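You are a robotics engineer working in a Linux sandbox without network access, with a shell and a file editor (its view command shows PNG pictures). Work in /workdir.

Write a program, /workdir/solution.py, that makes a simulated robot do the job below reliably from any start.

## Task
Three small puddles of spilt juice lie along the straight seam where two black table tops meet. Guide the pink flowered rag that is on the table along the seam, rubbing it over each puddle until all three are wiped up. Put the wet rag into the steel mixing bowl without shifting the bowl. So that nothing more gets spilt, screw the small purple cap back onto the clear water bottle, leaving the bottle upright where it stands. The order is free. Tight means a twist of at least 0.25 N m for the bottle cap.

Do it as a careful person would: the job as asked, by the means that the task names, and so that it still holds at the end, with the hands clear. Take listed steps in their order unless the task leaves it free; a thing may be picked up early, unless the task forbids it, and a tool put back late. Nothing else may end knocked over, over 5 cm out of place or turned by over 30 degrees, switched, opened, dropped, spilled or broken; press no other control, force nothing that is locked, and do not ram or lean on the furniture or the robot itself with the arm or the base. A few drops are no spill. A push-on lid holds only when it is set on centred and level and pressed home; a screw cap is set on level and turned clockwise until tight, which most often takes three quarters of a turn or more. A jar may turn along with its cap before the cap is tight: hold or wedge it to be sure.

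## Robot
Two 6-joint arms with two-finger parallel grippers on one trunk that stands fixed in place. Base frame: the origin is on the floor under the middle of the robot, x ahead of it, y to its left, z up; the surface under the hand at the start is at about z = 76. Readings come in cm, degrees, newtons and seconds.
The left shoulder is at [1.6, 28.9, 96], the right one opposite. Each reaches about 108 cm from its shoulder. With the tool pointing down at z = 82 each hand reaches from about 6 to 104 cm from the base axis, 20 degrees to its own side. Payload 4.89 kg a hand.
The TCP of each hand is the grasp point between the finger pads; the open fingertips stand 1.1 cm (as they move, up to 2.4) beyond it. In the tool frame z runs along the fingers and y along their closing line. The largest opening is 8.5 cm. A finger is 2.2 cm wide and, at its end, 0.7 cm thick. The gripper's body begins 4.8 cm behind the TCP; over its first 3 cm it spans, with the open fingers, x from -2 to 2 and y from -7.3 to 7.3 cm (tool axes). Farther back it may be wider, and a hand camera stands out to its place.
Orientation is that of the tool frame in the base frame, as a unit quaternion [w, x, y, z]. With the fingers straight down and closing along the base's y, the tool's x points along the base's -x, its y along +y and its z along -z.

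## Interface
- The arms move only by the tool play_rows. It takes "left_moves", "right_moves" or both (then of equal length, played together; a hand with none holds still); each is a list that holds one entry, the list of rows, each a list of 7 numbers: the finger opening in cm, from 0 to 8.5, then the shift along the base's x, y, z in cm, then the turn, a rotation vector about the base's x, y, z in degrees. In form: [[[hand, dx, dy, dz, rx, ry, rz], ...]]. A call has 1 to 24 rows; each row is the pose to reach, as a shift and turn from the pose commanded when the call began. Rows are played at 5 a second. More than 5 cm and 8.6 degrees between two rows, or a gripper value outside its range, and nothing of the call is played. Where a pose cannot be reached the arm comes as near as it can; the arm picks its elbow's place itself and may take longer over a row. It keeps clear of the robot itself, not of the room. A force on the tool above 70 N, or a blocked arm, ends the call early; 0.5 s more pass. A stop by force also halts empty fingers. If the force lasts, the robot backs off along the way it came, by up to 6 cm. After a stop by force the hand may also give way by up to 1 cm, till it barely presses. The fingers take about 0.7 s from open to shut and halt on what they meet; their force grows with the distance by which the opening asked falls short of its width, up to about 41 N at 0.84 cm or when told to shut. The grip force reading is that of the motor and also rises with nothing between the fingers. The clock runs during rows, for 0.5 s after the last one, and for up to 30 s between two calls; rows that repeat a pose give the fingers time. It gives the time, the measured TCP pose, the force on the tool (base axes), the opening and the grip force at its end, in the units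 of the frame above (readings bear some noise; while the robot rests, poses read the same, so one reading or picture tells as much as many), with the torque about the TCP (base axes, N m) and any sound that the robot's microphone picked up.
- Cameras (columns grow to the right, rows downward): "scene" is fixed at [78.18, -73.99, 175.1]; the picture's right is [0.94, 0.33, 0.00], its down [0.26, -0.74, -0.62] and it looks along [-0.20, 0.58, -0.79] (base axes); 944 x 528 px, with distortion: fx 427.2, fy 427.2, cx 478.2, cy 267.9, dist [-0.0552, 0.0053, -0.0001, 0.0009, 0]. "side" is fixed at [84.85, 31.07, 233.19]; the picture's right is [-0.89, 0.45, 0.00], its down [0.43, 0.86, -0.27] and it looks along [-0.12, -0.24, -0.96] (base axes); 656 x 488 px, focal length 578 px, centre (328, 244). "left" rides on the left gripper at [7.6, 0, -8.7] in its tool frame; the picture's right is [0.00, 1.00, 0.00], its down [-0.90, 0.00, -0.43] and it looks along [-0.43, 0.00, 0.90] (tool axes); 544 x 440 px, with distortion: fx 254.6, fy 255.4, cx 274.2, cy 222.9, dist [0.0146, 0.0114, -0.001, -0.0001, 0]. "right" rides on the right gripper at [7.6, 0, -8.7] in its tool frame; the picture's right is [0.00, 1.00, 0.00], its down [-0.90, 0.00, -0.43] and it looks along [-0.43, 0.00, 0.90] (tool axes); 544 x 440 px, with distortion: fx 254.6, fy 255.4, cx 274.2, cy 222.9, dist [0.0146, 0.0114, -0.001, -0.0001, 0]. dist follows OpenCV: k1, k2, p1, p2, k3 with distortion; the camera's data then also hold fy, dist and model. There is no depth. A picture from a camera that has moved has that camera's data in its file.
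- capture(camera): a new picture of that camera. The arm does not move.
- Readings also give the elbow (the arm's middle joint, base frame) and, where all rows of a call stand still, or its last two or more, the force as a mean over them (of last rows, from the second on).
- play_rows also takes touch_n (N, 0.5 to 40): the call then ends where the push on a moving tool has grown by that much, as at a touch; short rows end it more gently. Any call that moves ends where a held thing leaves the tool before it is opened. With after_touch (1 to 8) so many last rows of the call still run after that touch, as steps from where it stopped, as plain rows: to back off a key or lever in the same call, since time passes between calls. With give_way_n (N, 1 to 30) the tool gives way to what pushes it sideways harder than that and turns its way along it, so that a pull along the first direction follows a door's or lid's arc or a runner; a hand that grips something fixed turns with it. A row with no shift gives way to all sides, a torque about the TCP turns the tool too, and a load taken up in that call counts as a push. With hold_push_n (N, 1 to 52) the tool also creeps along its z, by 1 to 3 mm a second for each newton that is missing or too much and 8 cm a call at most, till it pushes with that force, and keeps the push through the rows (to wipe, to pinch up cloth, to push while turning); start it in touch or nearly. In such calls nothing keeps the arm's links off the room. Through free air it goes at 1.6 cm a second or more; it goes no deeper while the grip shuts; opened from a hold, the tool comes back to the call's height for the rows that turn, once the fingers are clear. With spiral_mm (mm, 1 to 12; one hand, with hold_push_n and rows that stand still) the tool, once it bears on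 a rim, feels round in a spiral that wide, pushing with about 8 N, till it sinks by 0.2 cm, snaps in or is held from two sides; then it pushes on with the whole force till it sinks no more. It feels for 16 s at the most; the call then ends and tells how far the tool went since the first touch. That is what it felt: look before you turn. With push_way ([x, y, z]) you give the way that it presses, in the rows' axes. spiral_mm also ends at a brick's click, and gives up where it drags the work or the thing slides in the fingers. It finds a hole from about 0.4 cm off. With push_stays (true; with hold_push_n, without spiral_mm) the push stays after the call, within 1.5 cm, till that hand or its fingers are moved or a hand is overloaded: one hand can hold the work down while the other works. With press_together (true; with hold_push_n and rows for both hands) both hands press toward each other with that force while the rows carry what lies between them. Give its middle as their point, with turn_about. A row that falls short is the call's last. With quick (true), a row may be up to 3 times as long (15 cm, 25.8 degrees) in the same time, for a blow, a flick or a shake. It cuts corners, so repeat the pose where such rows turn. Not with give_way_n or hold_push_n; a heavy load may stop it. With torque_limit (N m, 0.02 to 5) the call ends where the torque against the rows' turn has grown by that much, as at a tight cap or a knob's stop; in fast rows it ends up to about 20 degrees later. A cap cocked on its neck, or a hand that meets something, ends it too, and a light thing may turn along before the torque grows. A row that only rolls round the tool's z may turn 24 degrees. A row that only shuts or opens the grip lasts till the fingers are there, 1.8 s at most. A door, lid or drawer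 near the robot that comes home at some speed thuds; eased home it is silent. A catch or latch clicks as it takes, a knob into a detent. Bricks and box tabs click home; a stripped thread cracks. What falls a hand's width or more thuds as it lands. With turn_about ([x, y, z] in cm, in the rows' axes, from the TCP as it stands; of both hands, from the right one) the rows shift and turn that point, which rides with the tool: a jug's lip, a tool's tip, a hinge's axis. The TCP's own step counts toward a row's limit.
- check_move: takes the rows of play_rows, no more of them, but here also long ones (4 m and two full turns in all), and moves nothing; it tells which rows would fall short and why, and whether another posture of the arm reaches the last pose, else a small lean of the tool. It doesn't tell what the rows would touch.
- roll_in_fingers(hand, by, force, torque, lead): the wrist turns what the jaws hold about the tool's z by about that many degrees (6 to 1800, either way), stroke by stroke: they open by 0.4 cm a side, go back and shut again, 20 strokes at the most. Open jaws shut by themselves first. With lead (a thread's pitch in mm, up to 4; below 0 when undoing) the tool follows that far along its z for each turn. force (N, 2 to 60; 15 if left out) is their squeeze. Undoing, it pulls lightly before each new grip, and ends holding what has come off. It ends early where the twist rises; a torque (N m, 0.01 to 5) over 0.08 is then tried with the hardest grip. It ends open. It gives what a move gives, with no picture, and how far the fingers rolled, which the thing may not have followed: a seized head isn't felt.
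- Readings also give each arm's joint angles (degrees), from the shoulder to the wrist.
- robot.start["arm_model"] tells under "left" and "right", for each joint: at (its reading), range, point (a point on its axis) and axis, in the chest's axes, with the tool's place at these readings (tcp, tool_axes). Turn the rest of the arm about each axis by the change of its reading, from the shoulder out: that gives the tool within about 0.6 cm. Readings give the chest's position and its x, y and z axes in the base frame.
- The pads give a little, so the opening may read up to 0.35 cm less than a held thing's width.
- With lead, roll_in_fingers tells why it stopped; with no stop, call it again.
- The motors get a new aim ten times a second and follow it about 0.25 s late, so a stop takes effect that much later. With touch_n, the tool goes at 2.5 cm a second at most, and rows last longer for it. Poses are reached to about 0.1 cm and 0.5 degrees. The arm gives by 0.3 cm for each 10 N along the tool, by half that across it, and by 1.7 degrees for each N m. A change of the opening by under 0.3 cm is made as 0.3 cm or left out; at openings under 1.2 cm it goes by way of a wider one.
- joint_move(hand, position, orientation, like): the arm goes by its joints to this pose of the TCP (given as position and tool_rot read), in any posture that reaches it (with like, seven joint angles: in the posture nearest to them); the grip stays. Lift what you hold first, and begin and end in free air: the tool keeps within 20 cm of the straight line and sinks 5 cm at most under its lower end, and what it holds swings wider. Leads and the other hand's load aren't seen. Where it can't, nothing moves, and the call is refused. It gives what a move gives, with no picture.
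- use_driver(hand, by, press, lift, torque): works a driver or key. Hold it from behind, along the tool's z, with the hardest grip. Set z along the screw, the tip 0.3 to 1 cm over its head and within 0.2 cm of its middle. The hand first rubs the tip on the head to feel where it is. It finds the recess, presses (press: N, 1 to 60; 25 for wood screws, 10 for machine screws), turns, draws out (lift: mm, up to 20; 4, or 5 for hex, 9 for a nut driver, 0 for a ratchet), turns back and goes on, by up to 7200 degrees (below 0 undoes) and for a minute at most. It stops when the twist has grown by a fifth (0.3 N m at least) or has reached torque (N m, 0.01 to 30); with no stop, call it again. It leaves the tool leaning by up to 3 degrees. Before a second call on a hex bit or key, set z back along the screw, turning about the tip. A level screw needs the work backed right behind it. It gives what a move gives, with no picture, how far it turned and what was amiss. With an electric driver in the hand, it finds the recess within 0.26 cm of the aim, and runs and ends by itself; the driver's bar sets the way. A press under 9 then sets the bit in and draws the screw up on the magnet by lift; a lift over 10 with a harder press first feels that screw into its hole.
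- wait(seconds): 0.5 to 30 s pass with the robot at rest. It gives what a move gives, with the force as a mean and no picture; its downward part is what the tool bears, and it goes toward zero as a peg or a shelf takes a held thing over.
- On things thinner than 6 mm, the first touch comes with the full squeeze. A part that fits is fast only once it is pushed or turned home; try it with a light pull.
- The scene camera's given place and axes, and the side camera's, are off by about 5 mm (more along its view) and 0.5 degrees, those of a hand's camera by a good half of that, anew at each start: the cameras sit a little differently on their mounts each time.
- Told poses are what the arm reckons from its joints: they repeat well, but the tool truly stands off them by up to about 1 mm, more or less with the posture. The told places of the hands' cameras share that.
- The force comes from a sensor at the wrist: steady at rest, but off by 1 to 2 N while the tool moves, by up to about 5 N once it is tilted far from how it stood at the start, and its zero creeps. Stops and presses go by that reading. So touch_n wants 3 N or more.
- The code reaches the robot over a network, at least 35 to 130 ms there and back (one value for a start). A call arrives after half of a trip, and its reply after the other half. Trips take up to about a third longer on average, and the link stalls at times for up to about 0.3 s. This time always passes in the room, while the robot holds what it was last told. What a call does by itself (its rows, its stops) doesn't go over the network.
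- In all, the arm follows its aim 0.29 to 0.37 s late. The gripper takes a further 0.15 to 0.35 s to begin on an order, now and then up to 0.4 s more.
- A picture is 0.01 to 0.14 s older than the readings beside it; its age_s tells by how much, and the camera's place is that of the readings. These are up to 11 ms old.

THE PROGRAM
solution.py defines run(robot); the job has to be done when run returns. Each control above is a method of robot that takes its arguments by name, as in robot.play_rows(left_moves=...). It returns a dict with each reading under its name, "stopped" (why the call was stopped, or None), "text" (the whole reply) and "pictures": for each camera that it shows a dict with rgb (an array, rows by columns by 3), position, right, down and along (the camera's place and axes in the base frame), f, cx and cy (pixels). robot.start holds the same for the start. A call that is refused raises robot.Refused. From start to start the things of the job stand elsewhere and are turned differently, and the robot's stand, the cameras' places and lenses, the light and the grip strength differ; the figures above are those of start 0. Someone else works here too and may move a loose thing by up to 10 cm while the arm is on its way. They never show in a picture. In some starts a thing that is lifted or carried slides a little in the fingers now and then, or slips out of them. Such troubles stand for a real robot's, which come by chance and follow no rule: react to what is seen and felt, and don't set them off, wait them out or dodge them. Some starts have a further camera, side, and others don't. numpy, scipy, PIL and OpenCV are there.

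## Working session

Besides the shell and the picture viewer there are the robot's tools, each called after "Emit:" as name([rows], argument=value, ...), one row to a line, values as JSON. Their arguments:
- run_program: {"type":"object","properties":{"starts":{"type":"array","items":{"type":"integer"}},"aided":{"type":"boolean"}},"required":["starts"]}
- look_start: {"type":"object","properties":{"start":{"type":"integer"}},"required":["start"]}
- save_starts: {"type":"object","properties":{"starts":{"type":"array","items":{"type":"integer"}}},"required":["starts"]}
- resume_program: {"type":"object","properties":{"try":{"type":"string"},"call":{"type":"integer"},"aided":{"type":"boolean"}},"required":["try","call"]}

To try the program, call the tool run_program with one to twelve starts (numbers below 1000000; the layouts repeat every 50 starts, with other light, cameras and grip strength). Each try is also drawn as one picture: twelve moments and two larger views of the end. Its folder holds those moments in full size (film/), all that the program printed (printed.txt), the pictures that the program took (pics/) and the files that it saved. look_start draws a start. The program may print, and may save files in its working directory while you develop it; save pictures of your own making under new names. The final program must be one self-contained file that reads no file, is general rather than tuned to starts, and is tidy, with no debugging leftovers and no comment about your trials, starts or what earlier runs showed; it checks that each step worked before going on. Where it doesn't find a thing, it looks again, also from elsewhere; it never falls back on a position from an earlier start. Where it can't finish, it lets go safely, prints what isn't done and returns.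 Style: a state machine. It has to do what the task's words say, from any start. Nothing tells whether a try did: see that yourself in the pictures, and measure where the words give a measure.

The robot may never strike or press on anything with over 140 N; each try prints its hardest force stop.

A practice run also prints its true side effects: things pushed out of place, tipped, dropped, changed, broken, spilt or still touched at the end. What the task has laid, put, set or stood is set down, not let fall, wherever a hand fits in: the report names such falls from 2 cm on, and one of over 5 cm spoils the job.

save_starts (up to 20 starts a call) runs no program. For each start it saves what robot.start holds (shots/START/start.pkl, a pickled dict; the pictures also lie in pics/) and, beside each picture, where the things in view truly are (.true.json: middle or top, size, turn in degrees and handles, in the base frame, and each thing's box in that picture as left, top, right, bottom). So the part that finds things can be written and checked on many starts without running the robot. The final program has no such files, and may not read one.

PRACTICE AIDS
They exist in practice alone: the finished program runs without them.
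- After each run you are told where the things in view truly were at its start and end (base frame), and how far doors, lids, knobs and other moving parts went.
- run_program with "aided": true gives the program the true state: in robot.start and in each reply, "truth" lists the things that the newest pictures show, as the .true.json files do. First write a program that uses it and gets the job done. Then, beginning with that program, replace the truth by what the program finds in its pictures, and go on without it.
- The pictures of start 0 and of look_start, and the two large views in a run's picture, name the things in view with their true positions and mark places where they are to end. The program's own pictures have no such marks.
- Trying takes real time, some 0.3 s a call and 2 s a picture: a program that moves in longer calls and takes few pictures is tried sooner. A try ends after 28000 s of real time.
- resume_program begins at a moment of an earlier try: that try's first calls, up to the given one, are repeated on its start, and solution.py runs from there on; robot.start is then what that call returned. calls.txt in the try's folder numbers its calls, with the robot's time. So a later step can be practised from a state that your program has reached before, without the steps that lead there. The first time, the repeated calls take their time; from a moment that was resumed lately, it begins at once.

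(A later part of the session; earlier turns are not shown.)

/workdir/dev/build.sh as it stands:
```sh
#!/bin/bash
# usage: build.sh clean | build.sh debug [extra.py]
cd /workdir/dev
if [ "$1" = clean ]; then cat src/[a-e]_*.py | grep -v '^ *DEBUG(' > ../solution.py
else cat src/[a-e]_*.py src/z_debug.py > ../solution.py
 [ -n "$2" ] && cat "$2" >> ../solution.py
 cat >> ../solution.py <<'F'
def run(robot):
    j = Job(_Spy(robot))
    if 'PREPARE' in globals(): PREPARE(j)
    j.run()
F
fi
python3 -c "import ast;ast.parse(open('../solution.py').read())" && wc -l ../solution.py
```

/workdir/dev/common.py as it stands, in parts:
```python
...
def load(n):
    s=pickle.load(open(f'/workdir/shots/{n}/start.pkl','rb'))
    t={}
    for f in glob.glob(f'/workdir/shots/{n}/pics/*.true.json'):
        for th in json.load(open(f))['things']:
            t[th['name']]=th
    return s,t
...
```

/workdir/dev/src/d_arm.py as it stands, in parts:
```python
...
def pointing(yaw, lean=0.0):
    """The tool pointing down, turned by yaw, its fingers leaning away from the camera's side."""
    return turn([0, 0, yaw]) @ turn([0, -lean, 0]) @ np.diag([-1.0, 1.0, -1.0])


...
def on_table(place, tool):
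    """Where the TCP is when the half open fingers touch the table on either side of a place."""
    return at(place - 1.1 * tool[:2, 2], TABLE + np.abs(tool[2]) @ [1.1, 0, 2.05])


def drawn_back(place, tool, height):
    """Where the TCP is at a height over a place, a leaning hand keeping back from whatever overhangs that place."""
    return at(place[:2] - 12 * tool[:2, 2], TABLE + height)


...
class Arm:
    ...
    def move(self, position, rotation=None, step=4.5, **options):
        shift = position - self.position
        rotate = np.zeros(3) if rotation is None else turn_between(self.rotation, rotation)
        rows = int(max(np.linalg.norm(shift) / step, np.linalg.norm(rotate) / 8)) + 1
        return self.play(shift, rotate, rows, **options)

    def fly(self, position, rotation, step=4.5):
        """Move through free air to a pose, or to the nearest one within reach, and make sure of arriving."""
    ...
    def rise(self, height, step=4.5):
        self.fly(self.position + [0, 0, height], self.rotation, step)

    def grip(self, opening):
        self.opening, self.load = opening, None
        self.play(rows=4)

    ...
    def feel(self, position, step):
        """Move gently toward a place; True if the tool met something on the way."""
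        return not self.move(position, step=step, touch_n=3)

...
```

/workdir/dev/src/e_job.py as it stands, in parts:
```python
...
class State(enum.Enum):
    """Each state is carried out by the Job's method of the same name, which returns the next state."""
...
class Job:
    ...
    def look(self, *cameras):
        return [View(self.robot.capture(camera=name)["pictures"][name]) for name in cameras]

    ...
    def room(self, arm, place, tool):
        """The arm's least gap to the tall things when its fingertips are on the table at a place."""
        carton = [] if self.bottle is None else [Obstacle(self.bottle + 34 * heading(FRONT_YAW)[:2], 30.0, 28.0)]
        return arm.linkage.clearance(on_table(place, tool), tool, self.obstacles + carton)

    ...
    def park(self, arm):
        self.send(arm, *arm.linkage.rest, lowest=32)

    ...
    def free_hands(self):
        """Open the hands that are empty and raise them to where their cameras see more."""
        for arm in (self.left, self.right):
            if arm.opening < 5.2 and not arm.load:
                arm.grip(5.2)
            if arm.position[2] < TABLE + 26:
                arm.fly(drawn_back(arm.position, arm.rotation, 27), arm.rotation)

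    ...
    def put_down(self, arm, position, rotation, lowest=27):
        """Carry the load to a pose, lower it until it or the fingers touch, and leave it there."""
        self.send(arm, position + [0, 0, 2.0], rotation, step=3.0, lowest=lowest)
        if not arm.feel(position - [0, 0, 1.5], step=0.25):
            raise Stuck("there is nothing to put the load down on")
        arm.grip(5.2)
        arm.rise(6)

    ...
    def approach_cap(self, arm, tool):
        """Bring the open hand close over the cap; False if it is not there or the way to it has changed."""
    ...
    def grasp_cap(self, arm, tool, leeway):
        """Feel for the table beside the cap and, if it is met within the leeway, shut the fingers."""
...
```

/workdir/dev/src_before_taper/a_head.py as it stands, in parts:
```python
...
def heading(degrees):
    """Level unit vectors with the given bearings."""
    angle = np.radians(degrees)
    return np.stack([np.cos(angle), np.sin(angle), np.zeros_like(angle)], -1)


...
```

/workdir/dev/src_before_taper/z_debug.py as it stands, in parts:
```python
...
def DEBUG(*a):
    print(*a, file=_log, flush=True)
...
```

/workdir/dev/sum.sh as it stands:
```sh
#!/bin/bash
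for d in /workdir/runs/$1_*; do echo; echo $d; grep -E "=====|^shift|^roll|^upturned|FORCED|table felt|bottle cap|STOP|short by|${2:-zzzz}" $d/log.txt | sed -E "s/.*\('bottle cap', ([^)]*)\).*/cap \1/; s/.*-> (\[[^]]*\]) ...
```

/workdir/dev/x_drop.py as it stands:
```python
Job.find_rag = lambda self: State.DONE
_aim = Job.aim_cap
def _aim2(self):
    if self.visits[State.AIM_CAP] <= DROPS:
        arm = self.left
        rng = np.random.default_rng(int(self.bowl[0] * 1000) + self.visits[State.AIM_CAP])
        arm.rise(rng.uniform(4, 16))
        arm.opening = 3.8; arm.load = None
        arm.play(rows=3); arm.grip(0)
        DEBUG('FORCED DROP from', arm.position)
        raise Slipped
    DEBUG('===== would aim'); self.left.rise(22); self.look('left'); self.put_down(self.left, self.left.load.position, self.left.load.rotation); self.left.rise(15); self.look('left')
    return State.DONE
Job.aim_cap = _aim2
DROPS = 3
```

Emit:
run_program(starts=[52,55], aided=true)

```text
start 52: the program ran to its end; ended at 157 s after 98 calls; force stops 0; side effects: none; picture: runs/041_start52/film.png
truly, at the start (base frame, cm): spare flowered rag middle [91.3, -42.1, 76.7], its own corners [[92.7, -27.9, 76.1], [85.5, -42.9, 76.2], [89.2, -55.9, 76.2], [94.5, -40.6, 78.5]], 41% lying open; steel mixing bowl middle [63.2, -7.7, 82.2], turned 13.0 degrees; water bottle middle [87.2, 41.1, 87.8], turned 38.0 degrees; bucket lid middle [55.6, 50.3, 103.8], turned 90.0 degrees
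truly, at the end (base frame, cm): spare flowered rag middle [91.3, -42.1, 76.7], its own corners [[92.7, -27.9, 76.1], [85.5, -42.9, 76.2], [89.2, -55.9, 76.2], [94.5, -40.6, 78.5]], 41% lying open; steel mixing bowl middle [63.2, -7.7, 82.2], turned 13.0 degrees; water bottle middle [87.4, 41.1, 87.8], turned 39.0 degrees; bottle cap middle [87.4, 41.1, 99.2], turned -109.0 degrees; carton lid middle [86.9, 59.6, 103.3], turned to -0.0 degrees (shut 0.0, open 115.0); birthday candle pack middle [76.7, 20.8, 76.9], turned 90.0 degrees; decorating set carton middle [86.9, 59.8, 98.5], turned 90.0 degrees; glaze pail lid middle [94.2, 59.5, 93.6], turned 32.0 degrees; torn wrapper middle [82.1, 11.3, 76.0], its own corners [[84.1, 7.7, 76.0], [82.9, 15.4, 76.0], [80.1, 15.0, 76.1], [81.3, 7.3, 76.0]], 100% lying open; berry filling pail lid middle [75.3, 60.2, 93.6], turned 82.0 degrees; glaze pail middle [94.2, 59.5, 84.6], turned 32.0 degrees; bucket lid middle [55.6, 50.3, 103.8], turned 90.0 degrees; tape dispenser middle [101.9, 4.9, 81.1], turned 124.0 degrees; berry filling pail middle [75.3, 60.2, 84.6], turned 82.0 degrees; front old tape scrap middle [107.1, 4.0, 78.8], turned -146.0 degrees; red bucket middle [55.6, 50.3, 88.8], turned 90.0 degrees
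truly, parts that move: carton lid turns from 0 (shut) to 115 (open) degrees: -0 at the start, -0 to -0 on the way, -0 at the end
After 261 degrees the cap withstands a twist of 0.33 N m.
Not done: the puddles are not wiped up; the rag is not in the bowl.

start 55: the program ran to its end; ended at 167 s after 105 calls; force stops 0; side effects: none; picture: runs/041_start55/film.png
truly, at the start (base frame, cm): spare flowered rag middle [91.3, -42.1, 76.7], its own corners [[92.7, -27.9, 76.1], [85.5, -42.9, 76.2], [89.2, -55.9, 76.2], [94.5, -40.6, 78.5]], 41% lying open; steel mixing bowl middle [65.4, -11.6, 82.2], turned 72.0 degrees; water bottle middle [87.2, 41.1, 87.8], turned 38.0 degrees; bottle cap middle [57.0, 22.0, 76.7], turned 90.0 degrees; bucket lid middle [55.6, 50.3, 103.8], turned 90.0 degrees; birthday candle pack middle [76.7, 20.8, 76.9], turned 90.0 degrees
truly, at the end (base frame, cm): spare flowered rag middle [91.3, -42.1, 76.7], its own corners [[92.7, -27.9, 76.1], [85.5, -42.9, 76.2], [89.2, -55.9, 76.2], [94.5, -40.6, 78.5]], 41% lying open; steel mixing bowl middle [65.4, -11.6, 82.2], turned 72.0 degrees; water bottle middle [87.2, 41.2, 87.8], turned 35.0 degrees; bottle cap middle [87.2, 41.2, 99.2], turned -131.0 degrees; carton lid middle [86.9, 59.6, 103.3], turned to -0.0 degrees (shut 0.0, open 115.0); birthday candle pack middle [76.7, 20.8, 76.9], turned 90.0 degrees; decorating set carton middle [86.9, 59.8, 98.5], turned 90.0 degrees; glaze pail lid middle [94.2, 59.5, 93.6], turned 32.0 degrees; torn wrapper middle [82.1, 11.3, 76.0], its own corners [[84.1, 7.7, 76.0], [82.9, 15.4, 76.0], [80.1, 15.0, 76.1], [81.3, 7.3, 76.0]], 100% lying open; berry filling pail lid middle [75.3, 60.2, 93.6], turned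 82.0 degrees; glaze pail middle [94.2, 59.5, 84.6], turned 32.0 degrees; tape dispenser middle [101.9, 4.9, 81.1], turned 124.0 degrees; bucket lid middle [55.6, 50.3, 103.8], turned 90.0 degrees; berry filling pail middle [75.3, 60.2, 84.6], turned 82.0 degrees; front old tape scrap middle [107.1, 4.0, 78.8], turned -146.0 degrees; red bucket middle [55.6, 50.3, 88.8], turned 90.0 degrees
truly, parts that move: carton lid turns from 0 (shut) to 115 (open) degrees: -0 at the start, -0 to -0 on the way, -0 at the end
After 263 degrees the cap withstands a twist of 0.33 N m.
Not done: the puddles are not wiped up; the rag is not in the bowl.
```

```bash
cd /workdir/dev; ./sum.sh 041 '^peck'; cat > x_foot.py <<'E'
Job.find_rag = lambda self: State.DONE
_fc = Job.find_cap
def _fc2(self):
    r = _fc(self)
    if getattr(self, 'planted', False): return r
    self.planted = True
    k = int(self.bowl[0] * 1000) % 1000
    rng = np.random.default_rng(k); a = rng.choice([-135, -105, -90, -75]); rad = rng.choice([11.8, 12.2])
    arm, tool = self.right, pointing(a + 180, 35)
    spot = self.bucket + rad * heading(a)[:2]
    DEBUG('FORCED foot', a, rad, spot, self.room(arm, self.cap, tool), self.room(arm, spot, tool))
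    if min(self.room(arm, self.cap, tool) - 1, self.room(arm, spot, tool)) < 0.5: return State.DONE
    assert self.approach_cap(arm, tool) and self.grasp_cap(arm, tool, 1.0)
    arm.rise(3); arm.fly(drawn_back(spot, tool, 6), tool); arm.move(on_table(spot, tool) + [0, 0, 1.5], tool, step=1.0, touch_n=5)
    arm.feel(arm.position - [0, 0, 2], step=0.25); arm.grip(5.2); self.free_hands(); self.park(arm)
    DEBUG('FORCED planted')
    return State.FIND_CAP
Job.find_cap = _fc2
def _aim2(self):
    DEBUG('===== would aim'); self.left.rise(22); self.look('left'); self.put_down(self.left, self.left.load.position, self.left.load.rotation); self.left.rise(15); self.look('left')
    return State.DONE
Job.aim_cap = _aim2
E
./build.sh debug x_foot.py
```

```text
/workdir/runs/041_start52

 survey|
 find_bottle|
 find_cap|
 shift_cap|cap [57.0, 22.0, 76.7], 90.0, 0|upturned [3.2  3.25] 0.0|cap [57.0, 22.0, 76.7], 90.0, 0|upturned [3.09 3.6 ] 0.0|shift right [56.998 21.639] -0.0 [47. 13.] 0|table felt -0.01999999999999602|
 take_cap|cap [47.0, 13.1, 76.7], 105.0, 0|upturned [3.08 3.2 ] -0.0|cap [47.0, 13.1, 76.7], 105.0, 0|upturned [3.35 2.9 ] 0.02|table felt -0.01999999999999602|cap [46.9, 13.1, 76.7], 105.0, 0|
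 aim_cap|cap [87.5, 37.0, 101.1], 108.0, 1|cap [87.4, 41.2, 101.2], 38.0, 0|cap [87.4, 41.1, 101.2], 83.0, 0|cap [87.4, 41.1, 101.2], 134.0, 0|cap [87.3, 41.2, 101.2], 178.0, 0|
 seat_cap|cap [87.2, 41.1, 99.5], 149.0, 0|peck [ 0. -0.] [-0.043  0.017 -0.771] True|
 start_thread|
 run_down|cap [87.3, 41.2, 99.4], 69.0, 0|
 run_down|cap [87.3, 41.1, 99.2], -70.0, 0|
 tighten|cap [87.4, 41.1, 99.2], -101.0, 0|
 check_cap|cap [87.4, 41.1, 99.2], -109.0, 0|
/workdir/runs/041_start55

 survey|
 find_bottle|
 find_cap|
 shift_cap|cap [57.0, 22.0, 76.7], 90.0, 0|upturned [3.2 3.3] -0.0|cap [57.0, 22.0, 76.7], 90.0, 0|upturned [3.5 3. ] 0.0|shift right [57.114 21.902] -0.0 [53. 11.] 0|table felt 0.01999999999999602|
 take_cap|cap [52.9, 11.0, 76.7], 90.0, 0|upturned [3.15 3.2 ] 0.0|cap [52.9, 11.0, 76.7], 90.0, 0|upturned [3.  3.5] 0.03|table felt -0.01999999999999602|cap [52.9, 11.0, 76.7], 90.0, 0|
 aim_cap|cap [87.5, 37.6, 101.1], 90.0, 0|cap [87.4, 41.4, 101.2], 20.0, 1|cap [87.4, 41.3, 101.2], 65.0, 0|cap [87.4, 41.4, 101.3], 115.0, 0|cap [87.4, 41.5, 101.2], 160.0, 0|
 seat_cap|cap [87.2, 41.2, 100.2], 130.0, 0|peck [ 0. -0.] [-0.014  0.047  0.01 ] True|cap [87.2, 41.1, 99.5], 130.0, 1|peck [ 0.01 -0.09] [-0.067 -0.092 -0.741] True|
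 start_thread|
 run_down|cap [87.0, 41.2, 99.4], 50.0, 0|
 run_down|cap [87.1, 41.3, 99.2], -89.0, 0|
 tighten|cap [87.2, 41.2, 99.2], -123.0, 0|
 check_cap|cap [87.2, 41.2, 99.2], -131.0, 0|1457 ../solution.py
```

Emit:
run_program(starts=[0,2,8,3], aided=true)

```text
start 0: the program ran to its end; ended at 9 s after 11 calls; force stops 0; side effects: none; picture: runs/042_start0/film.png
truly, at the start (base frame, cm): spare flowered rag middle [91.3, -47.1, 76.7], its own corners [[92.7, -32.9, 76.1], [85.5, -47.9, 76.2], [89.2, -60.9, 76.2], [94.5, -45.6, 78.5]], 41% lying open; steel mixing bowl middle [60.2, -11.1, 82.2], turned -50.0 degrees; water bottle middle [87.2, 36.1, 87.8], turned 38.0 degrees; bucket lid middle [55.6, 45.3, 103.8], turned 90.0 degrees
truly, at the end (base frame, cm): spare flowered rag middle [91.3, -47.1, 76.7], its own corners [[92.7, -32.9, 76.1], [85.5, -47.9, 76.2], [89.2, -60.9, 76.2], [94.5, -45.6, 78.5]], 41% lying open; steel mixing bowl middle [60.2, -11.1, 82.2], turned -50.0 degrees; water bottle middle [87.2, 36.1, 87.8], turned 38.0 degrees; carton lid middle [86.9, 54.6, 103.3], turned to -0.0 degrees (shut 0.0, open 115.0); decorating set carton middle [86.9, 54.8, 98.5], turned 90.0 degrees; berry filling pail lid middle [75.3, 55.2, 93.6], turned 82.0 degrees; birthday candle pack middle [76.7, 15.9, 76.9], turned 90.0 degrees; bucket lid middle [55.6, 45.3, 103.8], turned 90.0 degrees; torn wrapper middle [82.1, 6.3, 76.0], its own corners [[84.1, 2.7, 76.0], [82.9, 10.4, 76.0], [80.1, 10.0, 76.1], [81.3, 2.3, 76.0]], 100% lying open; glaze pail middle [94.2, 54.5, 84.6], turned 32.0 degrees; tape dispenser middle [101.9, 0.0, 81.1], turned 124.0 degrees; berry filling pail middle [75.3, 55.2, 84.6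], turned 82.0 degrees
truly, parts that move: carton lid turns from 0 (shut) to 115 (open) degrees: -0 at the start, -0 to -0 on the way, -0 at the end
Not done: the cap is not screwed tight onto the bottle; the puddles are not wiped up; the rag is not in the bowl.

start 2: the program ran to its end; ended at 113 s after 76 calls; force stops 0; side effects: none; picture: runs/042_start2/film.png
truly, at the start (base frame, cm): spare flowered rag middle [91.3, -42.1, 76.7], its own corners [[92.7, -27.9, 76.1], [85.5, -42.9, 76.2], [89.2, -55.9, 76.2], [94.5, -40.6, 78.5]], 41% lying open; steel mixing bowl middle [63.2, -7.7, 82.2], turned 13.0 degrees; water bottle middle [87.2, 41.1, 87.8], turned 38.0 degrees; bucket lid middle [55.6, 50.3, 103.8], turned 90.0 degrees; bottle cap middle [57.0, 22.0, 76.7], turned 90.0 degrees
truly, at the end (base frame, cm): spare flowered rag middle [91.3, -42.1, 76.7], its own corners [[92.7, -27.9, 76.1], [85.5, -42.9, 76.2], [89.2, -55.9, 76.2], [94.5, -40.6, 78.5]], 41% lying open; steel mixing bowl middle [63.2, -7.7, 82.2], turned 13.0 degrees; water bottle middle [87.2, 41.1, 87.8], turned 38.0 degrees; bottle cap middle [47.2, 15.0, 76.7], turned 91.0 degrees; bucket lid middle [55.4, 51.0, 103.8], turned 89.0 degrees; birthday candle pack middle [76.7, 20.8, 76.9], turned 90.0 degrees; red bucket middle [55.4, 51.0, 88.8], turned 89.0 degrees; torn wrapper middle [82.1, 11.3, 76.0], its own corners [[84.1, 7.7, 76.0], [82.9, 15.4, 76.0], [80.1, 15.0, 76.1], [81.3, 7.3, 76.0]], 100% lying open
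truly, parts that move: carton lid turns from 0 (shut) to 115 (open) degrees: -0 at the start, -0 to -0 on the way, -0 at the end
Not done: the cap is not screwed tight onto the bottle; the puddles are not wiped up; the rag is not in the bowl.

start 8: the program ran to its end; ended at 9 s after 11 calls; force stops 0; side effects: none; picture: runs/042_start8/film.png
truly, at the start (base frame, cm): spare flowered rag middle [96.3, -37.1, 76.7], its own corners [[97.7, -22.9, 76.1], [90.5, -37.9, 76.2], [94.2, -50.9, 76.2], [99.5, -35.6, 78.5]], 41% lying open; steel mixing bowl middle [64.7, 0.1, 82.2], turned 142.0 degrees; water bottle middle [92.2, 46.1, 87.8], turned 38.0 degrees; bucket lid middle [60.6, 55.3, 103.8], turned 90.0 degrees; bottle cap middle [62.0, 27.0, 76.7], turned 90.0 degrees; red bucket middle [60.6, 55.3, 88.8], turned 90.0 degrees
truly, at the end (base frame, cm): spare flowered rag middle [96.3, -37.1, 76.7], its own corners [[97.7, -22.9, 76.1], [90.5, -37.9, 76.2], [94.2, -50.9, 76.2], [99.5, -35.6, 78.5]], 41% lying open; steel mixing bowl middle [64.7, 0.1, 82.2], turned 142.0 degrees; water bottle middle [92.2, 46.1, 87.8], turned 38.0 degrees; carton lid middle [91.9, 64.6, 103.3], turned to -0.0 degrees (shut 0.0, open 115.0); decorating set carton middle [91.9, 64.8, 98.5], turned 90.0 degrees; birthday candle pack middle [81.7, 25.8, 76.9], turned 90.0 degrees; torn wrapper middle [87.1, 16.3, 76.0], its own corners [[89.1, 12.7, 76.0], [87.9, 20.4, 76.0], [85.1, 20.0, 76.1], [86.3, 12.3, 76.0]], 100% lying open; rear old tape scrap middle [99.5, 9.4, 79.0], turned 34.0 degrees; berry filling pail lid middle [80.3, 65.2, 93.6], turned 82.0 degrees; bucket lid middle [60.6, 55.3, 103.8], turned 90.0 degrees; tape dispenser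 middle [106.9, 9.9, 81.1], turned 124.0 degrees
truly, parts that move: carton lid turns from 0 (shut) to 115 (open) degrees: -0 at the start, -0 to -0 on the way, -0 at the end
Not done: the cap is not screwed tight onto the bottle; the puddles are not wiped up; the rag is not in the bowl.

start 3: the program ran to its end; ended at 10 s after 11 calls; force stops 0; side effects: none; picture: runs/042_start3/film.png
truly, at the start (base frame, cm): spare flowered rag middle [86.3, -47.1, 76.7], its own corners [[87.7, -32.9, 76.1], [80.5, -47.9, 76.2], [84.2, -60.9, 76.2], [89.5, -45.6, 78.5]], 41% lying open; steel mixing bowl middle [54.4, -11.8, 82.2], turned 122.0 degrees; water bottle middle [82.2, 36.1, 87.8], turned 38.0 degrees; bucket lid middle [50.6, 45.3, 103.8], turned 90.0 degrees; bottle cap middle [52.0, 17.0, 76.7], turned 90.0 degrees; red bucket middle [50.6, 45.3, 88.8], turned 90.0 degrees; birthday candle pack middle [71.7, 15.8, 76.9], turned 90.0 degrees
truly, at the end (base frame, cm): spare flowered rag middle [86.3, -47.1, 76.7], its own corners [[87.7, -32.9, 76.1], [80.5, -47.9, 76.2], [84.2, -60.9, 76.2], [89.5, -45.6, 78.5]], 41% lying open; steel mixing bowl middle [54.4, -11.8, 82.2], turned 122.0 degrees; water bottle middle [82.2, 36.1, 87.8], turned 38.0 degrees; carton lid middle [81.9, 54.6, 103.3], turned to -0.0 degrees (shut 0.0, open 115.0); decorating set carton middle [81.9, 54.8, 98.5], turned 90.0 degrees; birthday candle pack middle [71.7, 15.8, 76.9], turned 90.0 degrees; glaze pail lid middle [89.2, 54.5, 93.6], turned 32.0 degrees; torn wrapper middle [77.1, 6.3, 76.0], its own corners [[79.1, 2.7, 76.0], [77.9, 10.4, 76.0], [75.1, 10.0, 76.1], [76.3, 2.3, 76.0]], 100% lying open; berry filling pail lid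 middle [70.3, 55.2, 93.6], turned 82.0 degrees; bucket lid middle [50.6, 45.3, 103.8], turned 90.0 degrees; tape dispenser middle [96.9, -0.1, 81.1], turned 124.0 degrees
truly, parts that move: carton lid turns from 0 (shut) to 115 (open) degrees: -0 at the start, -0 to -0 on the way, -0 at the end
Not done: the cap is not screwed tight onto the bottle; the puddles are not wiped up; the rag is not in the bowl.
```

```bash
cd /workdir/dev; grep -H FORCED ../runs/042_*/log.txt; awk '/FORCED foot/{c++} c==1' ../runs/042_start2/log.txt | sed -E "s/\('spare[^)]*\) ?//; s/\('steel[^)]*\) ?//; s/\('water[^)]*\) ?//; s/ T \[[^]]*\]//; s/STOP.{0,200}/STOP/" | cut -c1-200 | sed -n '10,62p'
```

```text
../runs/042_start0/log.txt:FORCED foot -105 11.8 [52.946 33.602] 1.1947026361642035 1.0715462603152033
../runs/042_start2/log.txt:FORCED foot -90 11.8 [55.5 38.7] 2.1278979447854507 1.0715462603151962
../runs/042_start2/log.txt:FORCED planted
../runs/042_start3/log.txt:FORCED foot -90 12.2 [51.  32.8] 1.2502642867482079 1.4288993263762473
../runs/042_start8/log.txt:FORCED foot -75 11.8 [64.054 44.102] -0.051493097465882265 -inf
[16] 19.1 r 5x[5.2, 0.07, 3.16, -20.27, 0.18, -0.1, 0.05]  -> [56.73, 18.41, 82.79] yaw 89.9 lean [-0.1, 32.8] F [0.7, 1.3, 0.4] w 5.25 g 0.1 
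[17] capture right ('bottle cap', [57.0, 22.0, 76.7], 90.0, 0)
cap seen [56.671 22.428] [array([56.894, 22.98 ])]
upturned [5.2 4.2] -0.01
[18] 21.6 r 5x[5.2, 0.16, 3.94, -1.48, 0.03, -0.1, 0.05] {'touch_n': 6} -> [56.91, 22.4, 81.28] yaw 89.9 lean [0.0, 32.8] F [0.9, 0.9, 0.4] w 5.21 g 0.0 
[19] 23.3 r 5x[5.2, -0.02, -0.05, -2.22, 0.0, 0.0, 0.0] {'touch_n': 3} -> [56.87, 22.36, 79.07] yaw 89.7 lean [0.2, 32.8] F [0.1, 1.8, 0.6] w 5.25 g 0.0 
[20] 25.1 r 10x[5.2, 0.02, -0.01, -1.96, 0.0, 0.0, 0.0] {'touch_n': 3} -> [56.83, 22.33, 78.38] yaw 89.9 lean [0.2, 33.1] F [0.8, 2.0, 1.3] w 5.25 g 0.1 STOP
table felt 0.06980422922141827
[21] 26.0 r 1x[5.2, 0.0, 0.0, 0.42, 0.0, 0.0, 0.0]  -> [56.87, 22.32, 78.81] yaw 89.9 lean [0.2, 32.9] F [0.6, 1.4, 0.2] w 5.25 g 0.0 
[22] 28.1 r 4x[0.0, 0.0, 0.0, 0.0, 0.0, 0.0, 0.0]  -> [56.88, 22.33, 78.82] yaw 89.9 lean [0.2, 32.9] F [0.5, 1.2, 0.6] w 3.01 g 29.9 
[23] 28.9 r 1x[0.0, 0.0, 0.0, 3.0, 0.0, 0.0, 0.0]  -> [56.84, 22.31, 81.78] yaw 89.9 lean [0.0, 32.9] F [0.6, 1.7, 0.0] w 3.01 g 30.3 
[24] 30.2 r 3x[0.0, -1.34, 9.51, 0.22, -0.05, -0.02, 0.08]  -> [55.51, 31.81, 82.05] yaw 89.9 lean [0.2, 32.9] F [0.1, 1.0, 0.0] w 3.01 g 30.1 
[25] 33.7 r 7x[0.0, -0.01, 6.26, -2.24, -0.08, 0.11, 0.2] {'touch_n': 5} -> [55.5, 37.99, 79.79] yaw 90.2 lean [-0.0, 32.9] F [0.6, 0.2, 0.6] w 3.01 g 29.7 
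[26] 34.7 r 9x[0.0, 0.0, 0.0, -2.0, 0.0, 0.0, 0.0] {'touch_n': 3} -> [55.51, 38.04, 79.75] yaw 90.4 lean [-0.1, 32.9] F [0.6, 1.6, -0.1] w 3.01 g 29.3 STOP
[27] 36.6 r 4x[5.2, 0.0, 0.0, 0.0, 0.0, 0.0, 0.0]  -> [55.51, 38.04, 79.76] yaw 90.4 lean [-0.1, 32.9] F [0.6, 1.9, 0.0] w 5.21 g 0.2 
[28] 38.5 r 6x[5.2, 0.02, -6.9, 23.24, 0.0, 0.0, 0.0]  -> [55.54, 31.1, 103.06] yaw 90.4 lean [-0.1, 32.9] F [0.5, 1.8, -0.4] w 5.21 g 0.1 
routes [3.0]
[29] 39.6 r 2x[5.2, 0.0, 0.0, 4.94, 0.0, 0.0, 0.0]  -> [55.51, 31.1, 107.95] yaw 90.4 lean [-0.2, 32.8] F [0.7, 1.6, -0.6] w 5.21 g 0.1 
[30] 43.9 r 18x[5.2, -17.51, -73.12, 16.05, -27.48, 27.35, -87.35]  -> [37.97, -41.95, 123.97] yaw -0.5 lean [0.2, 0.2] F [0.2, -0.4, -0.2] w 5.21 g 0.0 
FORCED planted
===== find_cap
[31] capture left 
[32] capture right 
[33] capture scene 
[34] capture side 
===== shift_cap
routes [3.0]
routes [3.0]
[35] 51.7 r 18x[5.2, 17.36, 73.48, -20.97, 26.97, -27.54, 87.35]  -> [55.35, 31.55, 103.02] yaw 90.4 lean [0.3, 32.8] F [0.8, 1.4, 0.8] w 5.21 g 0.1 
[36] capture right ('bottle cap', [55.5, 38.6, 76.7], 91.0, 0)
[37] capture scene ('bottle cap', [55.5, 38.6, 76.7], 91.0, 0)
cap seen [55.328 38.41 ] [array([55.229, 38.807])]
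upturned [4.07 3.78] -0.02
[38] 53.7 r 5x[5.2, -0.12, 3.24, -20.29, 0.03, 0.46, -0.11]  -> [55.3, 34.76, 82.78] yaw 89.8 lean [0.1, 33.0] F [0.6, 1.0, 0.4] w 5.21 g 0.2 
[39] capture right ('bottle cap', [55.5, 38.6, 76.7], 91.0, 0)
cap seen [55.229 38.807] [array([55.287, 39.067])]
upturned [4.15 3.  ] -0.03
shift right [55.287 39.067] 89.99999999999999 [47. 15.] 0
[40] 56.8 r 4x[5.2, -0.01, 3.68, -1.47, -0.15, 0.03, 0.18] {'touch_n': 6} -> [55.26, 38.4, 81.29] yaw 90.1 lean [-0.1, 32.8] F [0.6, 0.2, -0.1] w 5.21 g 0.6 
[41] 58.5 r 5x[5.2, 0.03, 0.04, -2.23, 0.0, 0.0, 0.0] {'touch_n': 3} -> [55.29, 38.46, 79.05] yaw 90.2 lean [-0.2, 32.9] F [0.3, 1.9, 0.5] w 5.21 g 0.1 
[42] 60.2 r 10x[5.2, -0.0, -0.02, -1.94, 0.0, 0.0, 0.0] {'touch_n': 3} -> [55.31, 38.44, 78.42] yaw 90.3 lean [-0.2, 32.8] F [0.8, 2.1, 0.7] w 5.21 g 0.3 STOP
table felt 0.10980422922142452
[43] 61.1 r 1x[5.2, 0.0, 0.0, 0.42, 0.0, 0.0, 0.0]  -> [55.3, 38.45, 78.83] yaw 90.2 lean [-0.2, 32.9] F [1.0, 1.6, -0.2] w 5.21 g 0.1 
[44] 63.2 r 4x[0.0, 0.0, 0.0, 0.0, 0.0, 0.0, 0.0]  -> [55.31, 38.45, 78.83] yaw 90.2 lean [-0.2, 32.9] F [1.2, 1.5, 0.0] w 3.04 g 29.8 
[45] 64.5 r 3x[0.0, -0.02, -6.27, 3.17, -0.05, -0.08, -0.28]  -> [55.28, 32.2, 82.0] yaw 89.9 lean [-0.2, 32.6] F [0.7, 1.8, -0.2] w 3.04 g 30.1 
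routes [3.0]
[46] 66.7 r 7x[0.0, -8.28, -17.83, 0.0, 0.28, -0.15, -0.05]  -> [46.99, 14.37, 82.02] yaw 90.0 lean [0.2, 32.8] F [0.3, 2.1, 0.2] w 3.04 g 29.3 
[47] 67.5 r 1x[0.0, 0.01, -0.0, -1.31, 0.1, 0.13, 0.13]  -> [46.99, 14.4, 80.71] yaw 90.0 lean [0.3, 32.8] F [0.3, 1.7, 0.3] w 3.04 g 30.1 
[48] 70.2 r 14x[0.0, 0.01, -0.03, -3.5, 0.0, 0.0, 0.0] {'touch_n': 3} -> [47.01, 14.4, 78.8] yaw 90.0 lean [0.3, 32.8] F [0.3, 1.7, 0.9] w 3.04 g 30.0 STOP
[49] 72.0 r 4x[5.2, 0.0, 0.0, 0.0, 0.0, 0.0, 0.0]  -> [47.01, 14.41, 78.8] yaw 90.0 lean [0.3, 32.8] F [0.2, 1.5, 0.6] w 5.25 g 0.0 
[50] 73.1 r 2x[5.2, 0.0, 0.0, 6.0, 0.0, 0.0, 0.0]  -> [46.98, 14.34, 84.8] yaw 90.0 lean [0.3, 32.8] F [1.1, 1.9, 0.0] w 5.25 g 0.1 
===== take_cap
routes [3.0]
```

View /workdir/runs/042_start2/film.png

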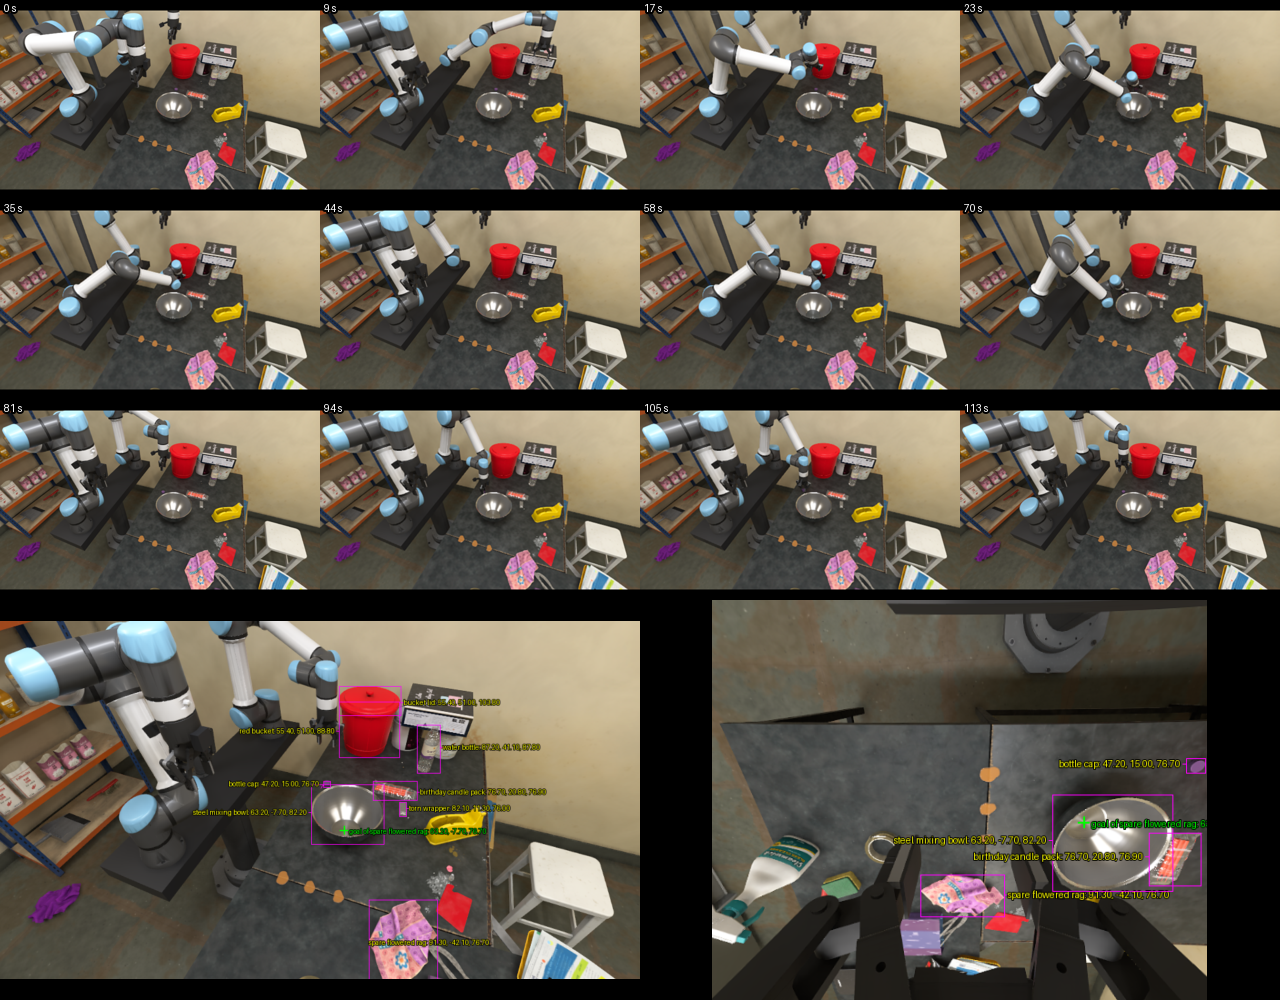

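```bash
cd /workdir/dev; sed -i 's/^DROPS = 3/DROPS = 2/' x_drop.py; ./build.sh debug x_drop.py
```

```text
1450 ../solution.py
```

Emit:
run_program(starts=[20,22,49,6,15,28], aided=true)

```text
start 20: the program ran to its end; ended at 453 s after 430 calls; force stops 0; side effects: bottle/cap tipped; picture: runs/043_start20/film.png
truly, at the start (base frame, cm): spare flowered rag middle [86.3, -47.1, 76.7], its own corners [[87.7, -32.9, 76.1], [80.5, -47.9, 76.2], [84.2, -60.9, 76.2], [89.5, -45.6, 78.5]], 41% lying open; steel mixing bowl middle [50.8, -17.7, 82.2], turned -92.0 degrees; water bottle middle [82.2, 36.1, 87.8], turned 38.0 degrees; bucket lid middle [50.6, 45.3, 103.8], turned 90.0 degrees; bottle cap middle [52.0, 17.0, 76.7], turned 90.0 degrees
truly, at the end (base frame, cm): spare flowered rag middle [86.3, -47.1, 76.7], its own corners [[87.7, -32.9, 76.1], [80.5, -47.9, 76.2], [84.2, -60.9, 76.2], [89.5, -45.6, 78.5]], 41% lying open; steel mixing bowl middle [50.8, -17.7, 82.2], turned -92.0 degrees; water bottle middle [82.2, 36.1, 87.8], turned 38.0 degrees; bucket lid middle [50.6, 45.3, 103.8], turned 90.0 degrees; red bucket middle [50.6, 45.3, 88.8], turned 90.0 degrees
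truly, parts that move: carton lid turns from 0 (shut) to 115 (open) degrees: -0 at the start, -0 to -0 on the way, -0 at the end
Something slipped out of the fingers at AIM_CAP; looking for it.
Something like the cap lies where no hand can get at it.
Something like the cap lies where no hand can get at it.
Something like the cap lies where no hand can get at it.
Something like the cap lies where no hand can get at it.
Something like the cap lies where no hand can get at it.
Giving up at FIND_CAP: the cap can't be found.
Not done: the cap is not screwed tight onto the bottle; the puddles are not wiped up; the rag is not in the bowl.

start 22: the program ran to its end; ended at 275 s after 259 calls; force stops 0; side effects: bottle/cap on the floor; picture: runs/043_start22/film.png
truly, at the start (base frame, cm): spare flowered rag middle [91.3, -37.1, 76.7], its own corners [[92.7, -22.9, 76.1], [85.5, -37.9, 76.2], [89.2, -50.9, 76.2], [94.5, -35.6, 78.5]], 41% lying open; steel mixing bowl middle [69.0, -6.4, 82.2], turned -77.0 degrees; water bottle middle [87.2, 46.1, 87.8], turned 38.0 degrees; bucket lid middle [55.6, 55.3, 103.8], turned 90.0 degrees; bottle cap middle [57.0, 27.0, 76.7], turned 90.0 degrees
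truly, at the end (base frame, cm): spare flowered rag middle [91.3, -37.1, 76.7], its own corners [[92.7, -22.9, 76.1], [85.5, -37.9, 76.2], [89.2, -50.9, 76.2], [94.5, -35.6, 78.5]], 41% lying open; steel mixing bowl middle [69.0, -6.4, 82.2], turned -77.0 degrees; water bottle middle [87.2, 46.1, 87.8], turned 38.0 degrees; bucket lid middle [55.6, 55.3, 103.8], turned 90.0 degrees; red bucket middle [55.6, 55.3, 88.8], turned 90.0 degrees
truly, parts that move: carton lid turns from 0 (shut) to 115 (open) degrees: -0 at the start, -0 to -0 on the way, -0 at the end; kitchen scale tare button slides from 0 (shut) to 2 (open) mm: -0 at the start, -0 to -0 on the way, -0 at the end
Something slipped out of the fingers at AIM_CAP; looking for it.
Something slipped out of the fingers at AIM_CAP; looking for it.
Something like the cap lies where no hand can get at it.
Something like the cap lies where no hand can get at it.
Giving up at FIND_CAP: the cap can't be found.
Not done: the cap is not screwed tight onto the bottle; the puddles are not wiped up; the rag is not in the bowl.

start 49: the program ran to its end; ended at 376 s after 257 calls; force stops 0; side effects: none; picture: runs/043_start49/film.png
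truly, at the start (base frame, cm): spare flowered rag middle [91.3, -37.1, 76.7], its own corners [[92.7, -22.9, 76.1], [85.5, -37.9, 76.2], [89.2, -50.9, 76.2], [94.5, -35.6, 78.5]], 41% lying open; steel mixing bowl middle [50.2, 5.8, 82.2], turned -77.0 degrees; water bottle middle [87.2, 46.1, 87.8], turned 38.0 degrees; bottle cap middle [57.0, 27.0, 76.7], turned 90.0 degrees; bucket lid middle [55.6, 55.3, 103.8], turned 90.0 degrees; birthday candle pack middle [76.7, 25.8, 76.9], turned 90.0 degrees
truly, at the end (base frame, cm): spare flowered rag middle [91.3, -37.1, 76.7], its own corners [[92.7, -22.9, 76.1], [85.5, -37.9, 76.2], [89.2, -50.9, 76.2], [94.5, -35.6, 78.5]], 41% lying open; steel mixing bowl middle [50.2, 5.8, 82.2], turned -77.0 degrees; water bottle middle [87.2, 46.1, 87.8], turned 38.0 degrees; bottle cap middle [81.2, -3.7, 76.7], turned 157.0 degrees; torn wrapper middle [82.1, 16.3, 76.0], its own corners [[84.1, 12.7, 76.0], [82.9, 20.4, 76.0], [80.1, 20.0, 76.1], [81.3, 12.3, 76.0]], 100% lying open; fondant heart middle [102.4, -7.2, 76.1], turned -175.0 degrees; tape dispenser middle [101.9, 9.9, 81.1], turned 124.0 degrees; front old tape scrap middle [107.1, 9.0, 78.8], turned -146.0 degrees; cake scraper middle [104.7, -21.4, 76.2], turned 90.0 degrees; birthday candle pack middle [76.7, 25.8, 76.9], turned 90.0 degrees
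truly, parts that move: carton lid turns from 0 (shut) to 115 (open) degrees: -0 at the start, -0 to -0 on the way, -0 at the end
Something slipped out of the fingers at AIM_CAP; looking for it.
Something slipped out of the fingers at AIM_CAP; looking for it.
Not done: the cap is not screwed tight onto the bottle; the puddles are not wiped up; the rag is not in the bowl.

start 6: the program ran to its end; ended at 164 s after 116 calls; force stops 0; side effects: bottle/cap was dropped, not set down; picture: runs/043_start6/film.png
truly, at the start (base frame, cm): spare flowered rag middle [96.3, -42.1, 76.7], its own corners [[97.7, -27.9, 76.1], [90.5, -42.9, 76.2], [94.2, -55.9, 76.2], [99.5, -40.6, 78.5]], 41% lying open; steel mixing bowl middle [66.6, 0.6, 82.2], turned -171.0 degrees; water bottle middle [92.2, 41.1, 87.8], turned 38.0 degrees; bucket lid middle [60.6, 50.3, 103.8], turned 90.0 degrees; bottle cap middle [62.0, 22.0, 76.7], turned 90.0 degrees
truly, at the end (base frame, cm): spare flowered rag middle [96.3, -42.1, 76.7], its own corners [[97.7, -27.9, 76.1], [90.5, -42.9, 76.2], [94.2, -55.9, 76.2], [99.5, -40.6, 78.5]], 41% lying open; steel mixing bowl middle [66.6, 0.6, 82.2], turned -171.0 degrees; water bottle middle [92.2, 41.1, 87.8], turned 38.0 degrees; bottle cap middle [48.6, -12.8, 76.7], turned 142.0 degrees
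truly, parts that move: carton lid turns from 0 (shut) to 115 (open) degrees: -0 at the start, -0 to -0 on the way, -0 at the end
Something slipped out of the fingers at AIM_CAP; looking for it.
Something slipped out of the fingers at AIM_CAP; looking for it.
Not done: the cap is not screwed tight onto the bottle; the puddles are not wiped up; the rag is not in the bowl.

start 15: the program ran to its end; ended at 432 s after 277 calls; force stops 0; side effects: bottle/cap was dropped, not set down; picture: runs/043_start15/film.png
truly, at the start (base frame, cm): spare flowered rag middle [96.3, -42.1, 76.7], its own corners [[97.7, -27.9, 76.1], [90.5, -42.9, 76.2], [94.2, -55.9, 76.2], [99.5, -40.6, 78.5]], 41% lying open; steel mixing bowl middle [63.3, 1.3, 82.2], turned -176.0 degrees; water bottle middle [92.2, 41.1, 87.8], turned 38.0 degrees; bucket lid middle [60.6, 50.3, 103.8], turned 90.0 degrees; bottle cap middle [62.0, 22.0, 76.7], turned 90.0 degrees; red bucket middle [60.6, 50.3, 88.8], turned 90.0 degrees
truly, at the end (base frame, cm): spare flowered rag middle [96.3, -42.1, 76.7], its own corners [[97.7, -27.9, 76.1], [90.5, -42.9, 76.2], [94.2, -55.9, 76.2], [99.5, -40.6, 78.5]], 41% lying open; steel mixing bowl middle [63.3, 1.3, 82.2], turned -176.0 degrees; water bottle middle [92.2, 41.1, 87.8], turned 38.0 degrees; bottle cap middle [85.2, -4.7, 76.7], turned -21.0 degrees; torn wrapper middle [87.1, 11.4, 76.0], its own corners [[89.1, 7.7, 76.0], [87.9, 15.4, 76.0], [85.1, 15.0, 76.1], [86.3, 7.3, 76.0]], 100% lying open; tape dispenser middle [106.9, 5.0, 81.1], turned 124.0 degrees; fondant heart middle [107.4, -12.2, 76.1], turned -175.0 degrees; birthday candle pack middle [81.7, 20.9, 76.9], turned 90.0 degrees; front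 old tape scrap middle [112.1, 4.1, 78.8], turned -146.0 degrees; cake scraper middle [109.7, -26.3, 76.2], turned 90.0 degrees
truly, parts that move: carton lid turns from 0 (shut) to 115 (open) degrees: -0 at the start, -0 to -0 on the way, -0 at the end
Something slipped out of the fingers at AIM_CAP; looking for it.
Something slipped out of the fingers at AIM_CAP; looking for it.
Not done: the cap is not screwed tight onto the bottle; the puddles are not wiped up; the rag is not in the bowl.

start 28: the program ran to its end; ended at 155 s after 115 calls; force stops 0; side effects: none; picture: runs/043_start28/film.png
truly, at the start (base frame, cm): spare flowered rag middle [96.3, -42.1, 76.7], its own corners [[97.7, -27.9, 76.1], [90.5, -42.9, 76.2], [94.2, -55.9, 76.2], [99.5, -40.6, 78.5]], 41% lying open; steel mixing bowl middle [59.2, -1.2, 82.2], turned 164.0 degrees; water bottle middle [92.2, 41.1, 87.8], turned 38.0 degrees; bucket lid middle [60.6, 50.3, 103.8], turned 90.0 degrees; bottle cap middle [62.0, 22.0, 76.7], turned 90.0 degrees
truly, at the end (base frame, cm): spare flowered rag middle [96.3, -42.1, 76.7], its own corners [[97.7, -27.9, 76.1], [90.5, -42.9, 76.2], [94.2, -55.9, 76.2], [99.5, -40.6, 78.5]], 41% lying open; steel mixing bowl middle [59.2, -1.2, 82.2], turned 164.0 degrees; water bottle middle [92.2, 41.1, 87.8], turned 38.0 degrees; bottle cap middle [83.7, -0.5, 76.7], turned -173.0 degrees; torn wrapper middle [87.1, 11.3, 76.0], its own corners [[89.1, 7.7, 76.0], [87.9, 15.4, 76.0], [85.1, 15.0, 76.1], [86.3, 7.3, 76.0]], 100% lying open; birthday candle pack middle [81.7, 20.8, 76.9], turned 90.0 degrees; tape dispenser middle [106.9, 4.9, 81.1], turned 124.0 degrees; fondant heart middle [107.4, -12.2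, 76.1], turned -175.0 degrees; front old tape scrap middle [112.1, 4.0, 78.8], turned -146.0 degrees; cake scraper middle [109.7, -26.4, 76.2], turned 90.0 degrees
truly, parts that move: carton lid turns from 0 (shut) to 115 (open) degrees: -0 at the start, -0 to -0 on the way, -0 at the end
Something slipped out of the fingers at AIM_CAP; looking for it.
Something slipped out of the fingers at AIM_CAP; looking for it.
Not done: the cap is not screwed tight onto the bottle; the puddles are not wiped up; the rag is not in the bowl.
```

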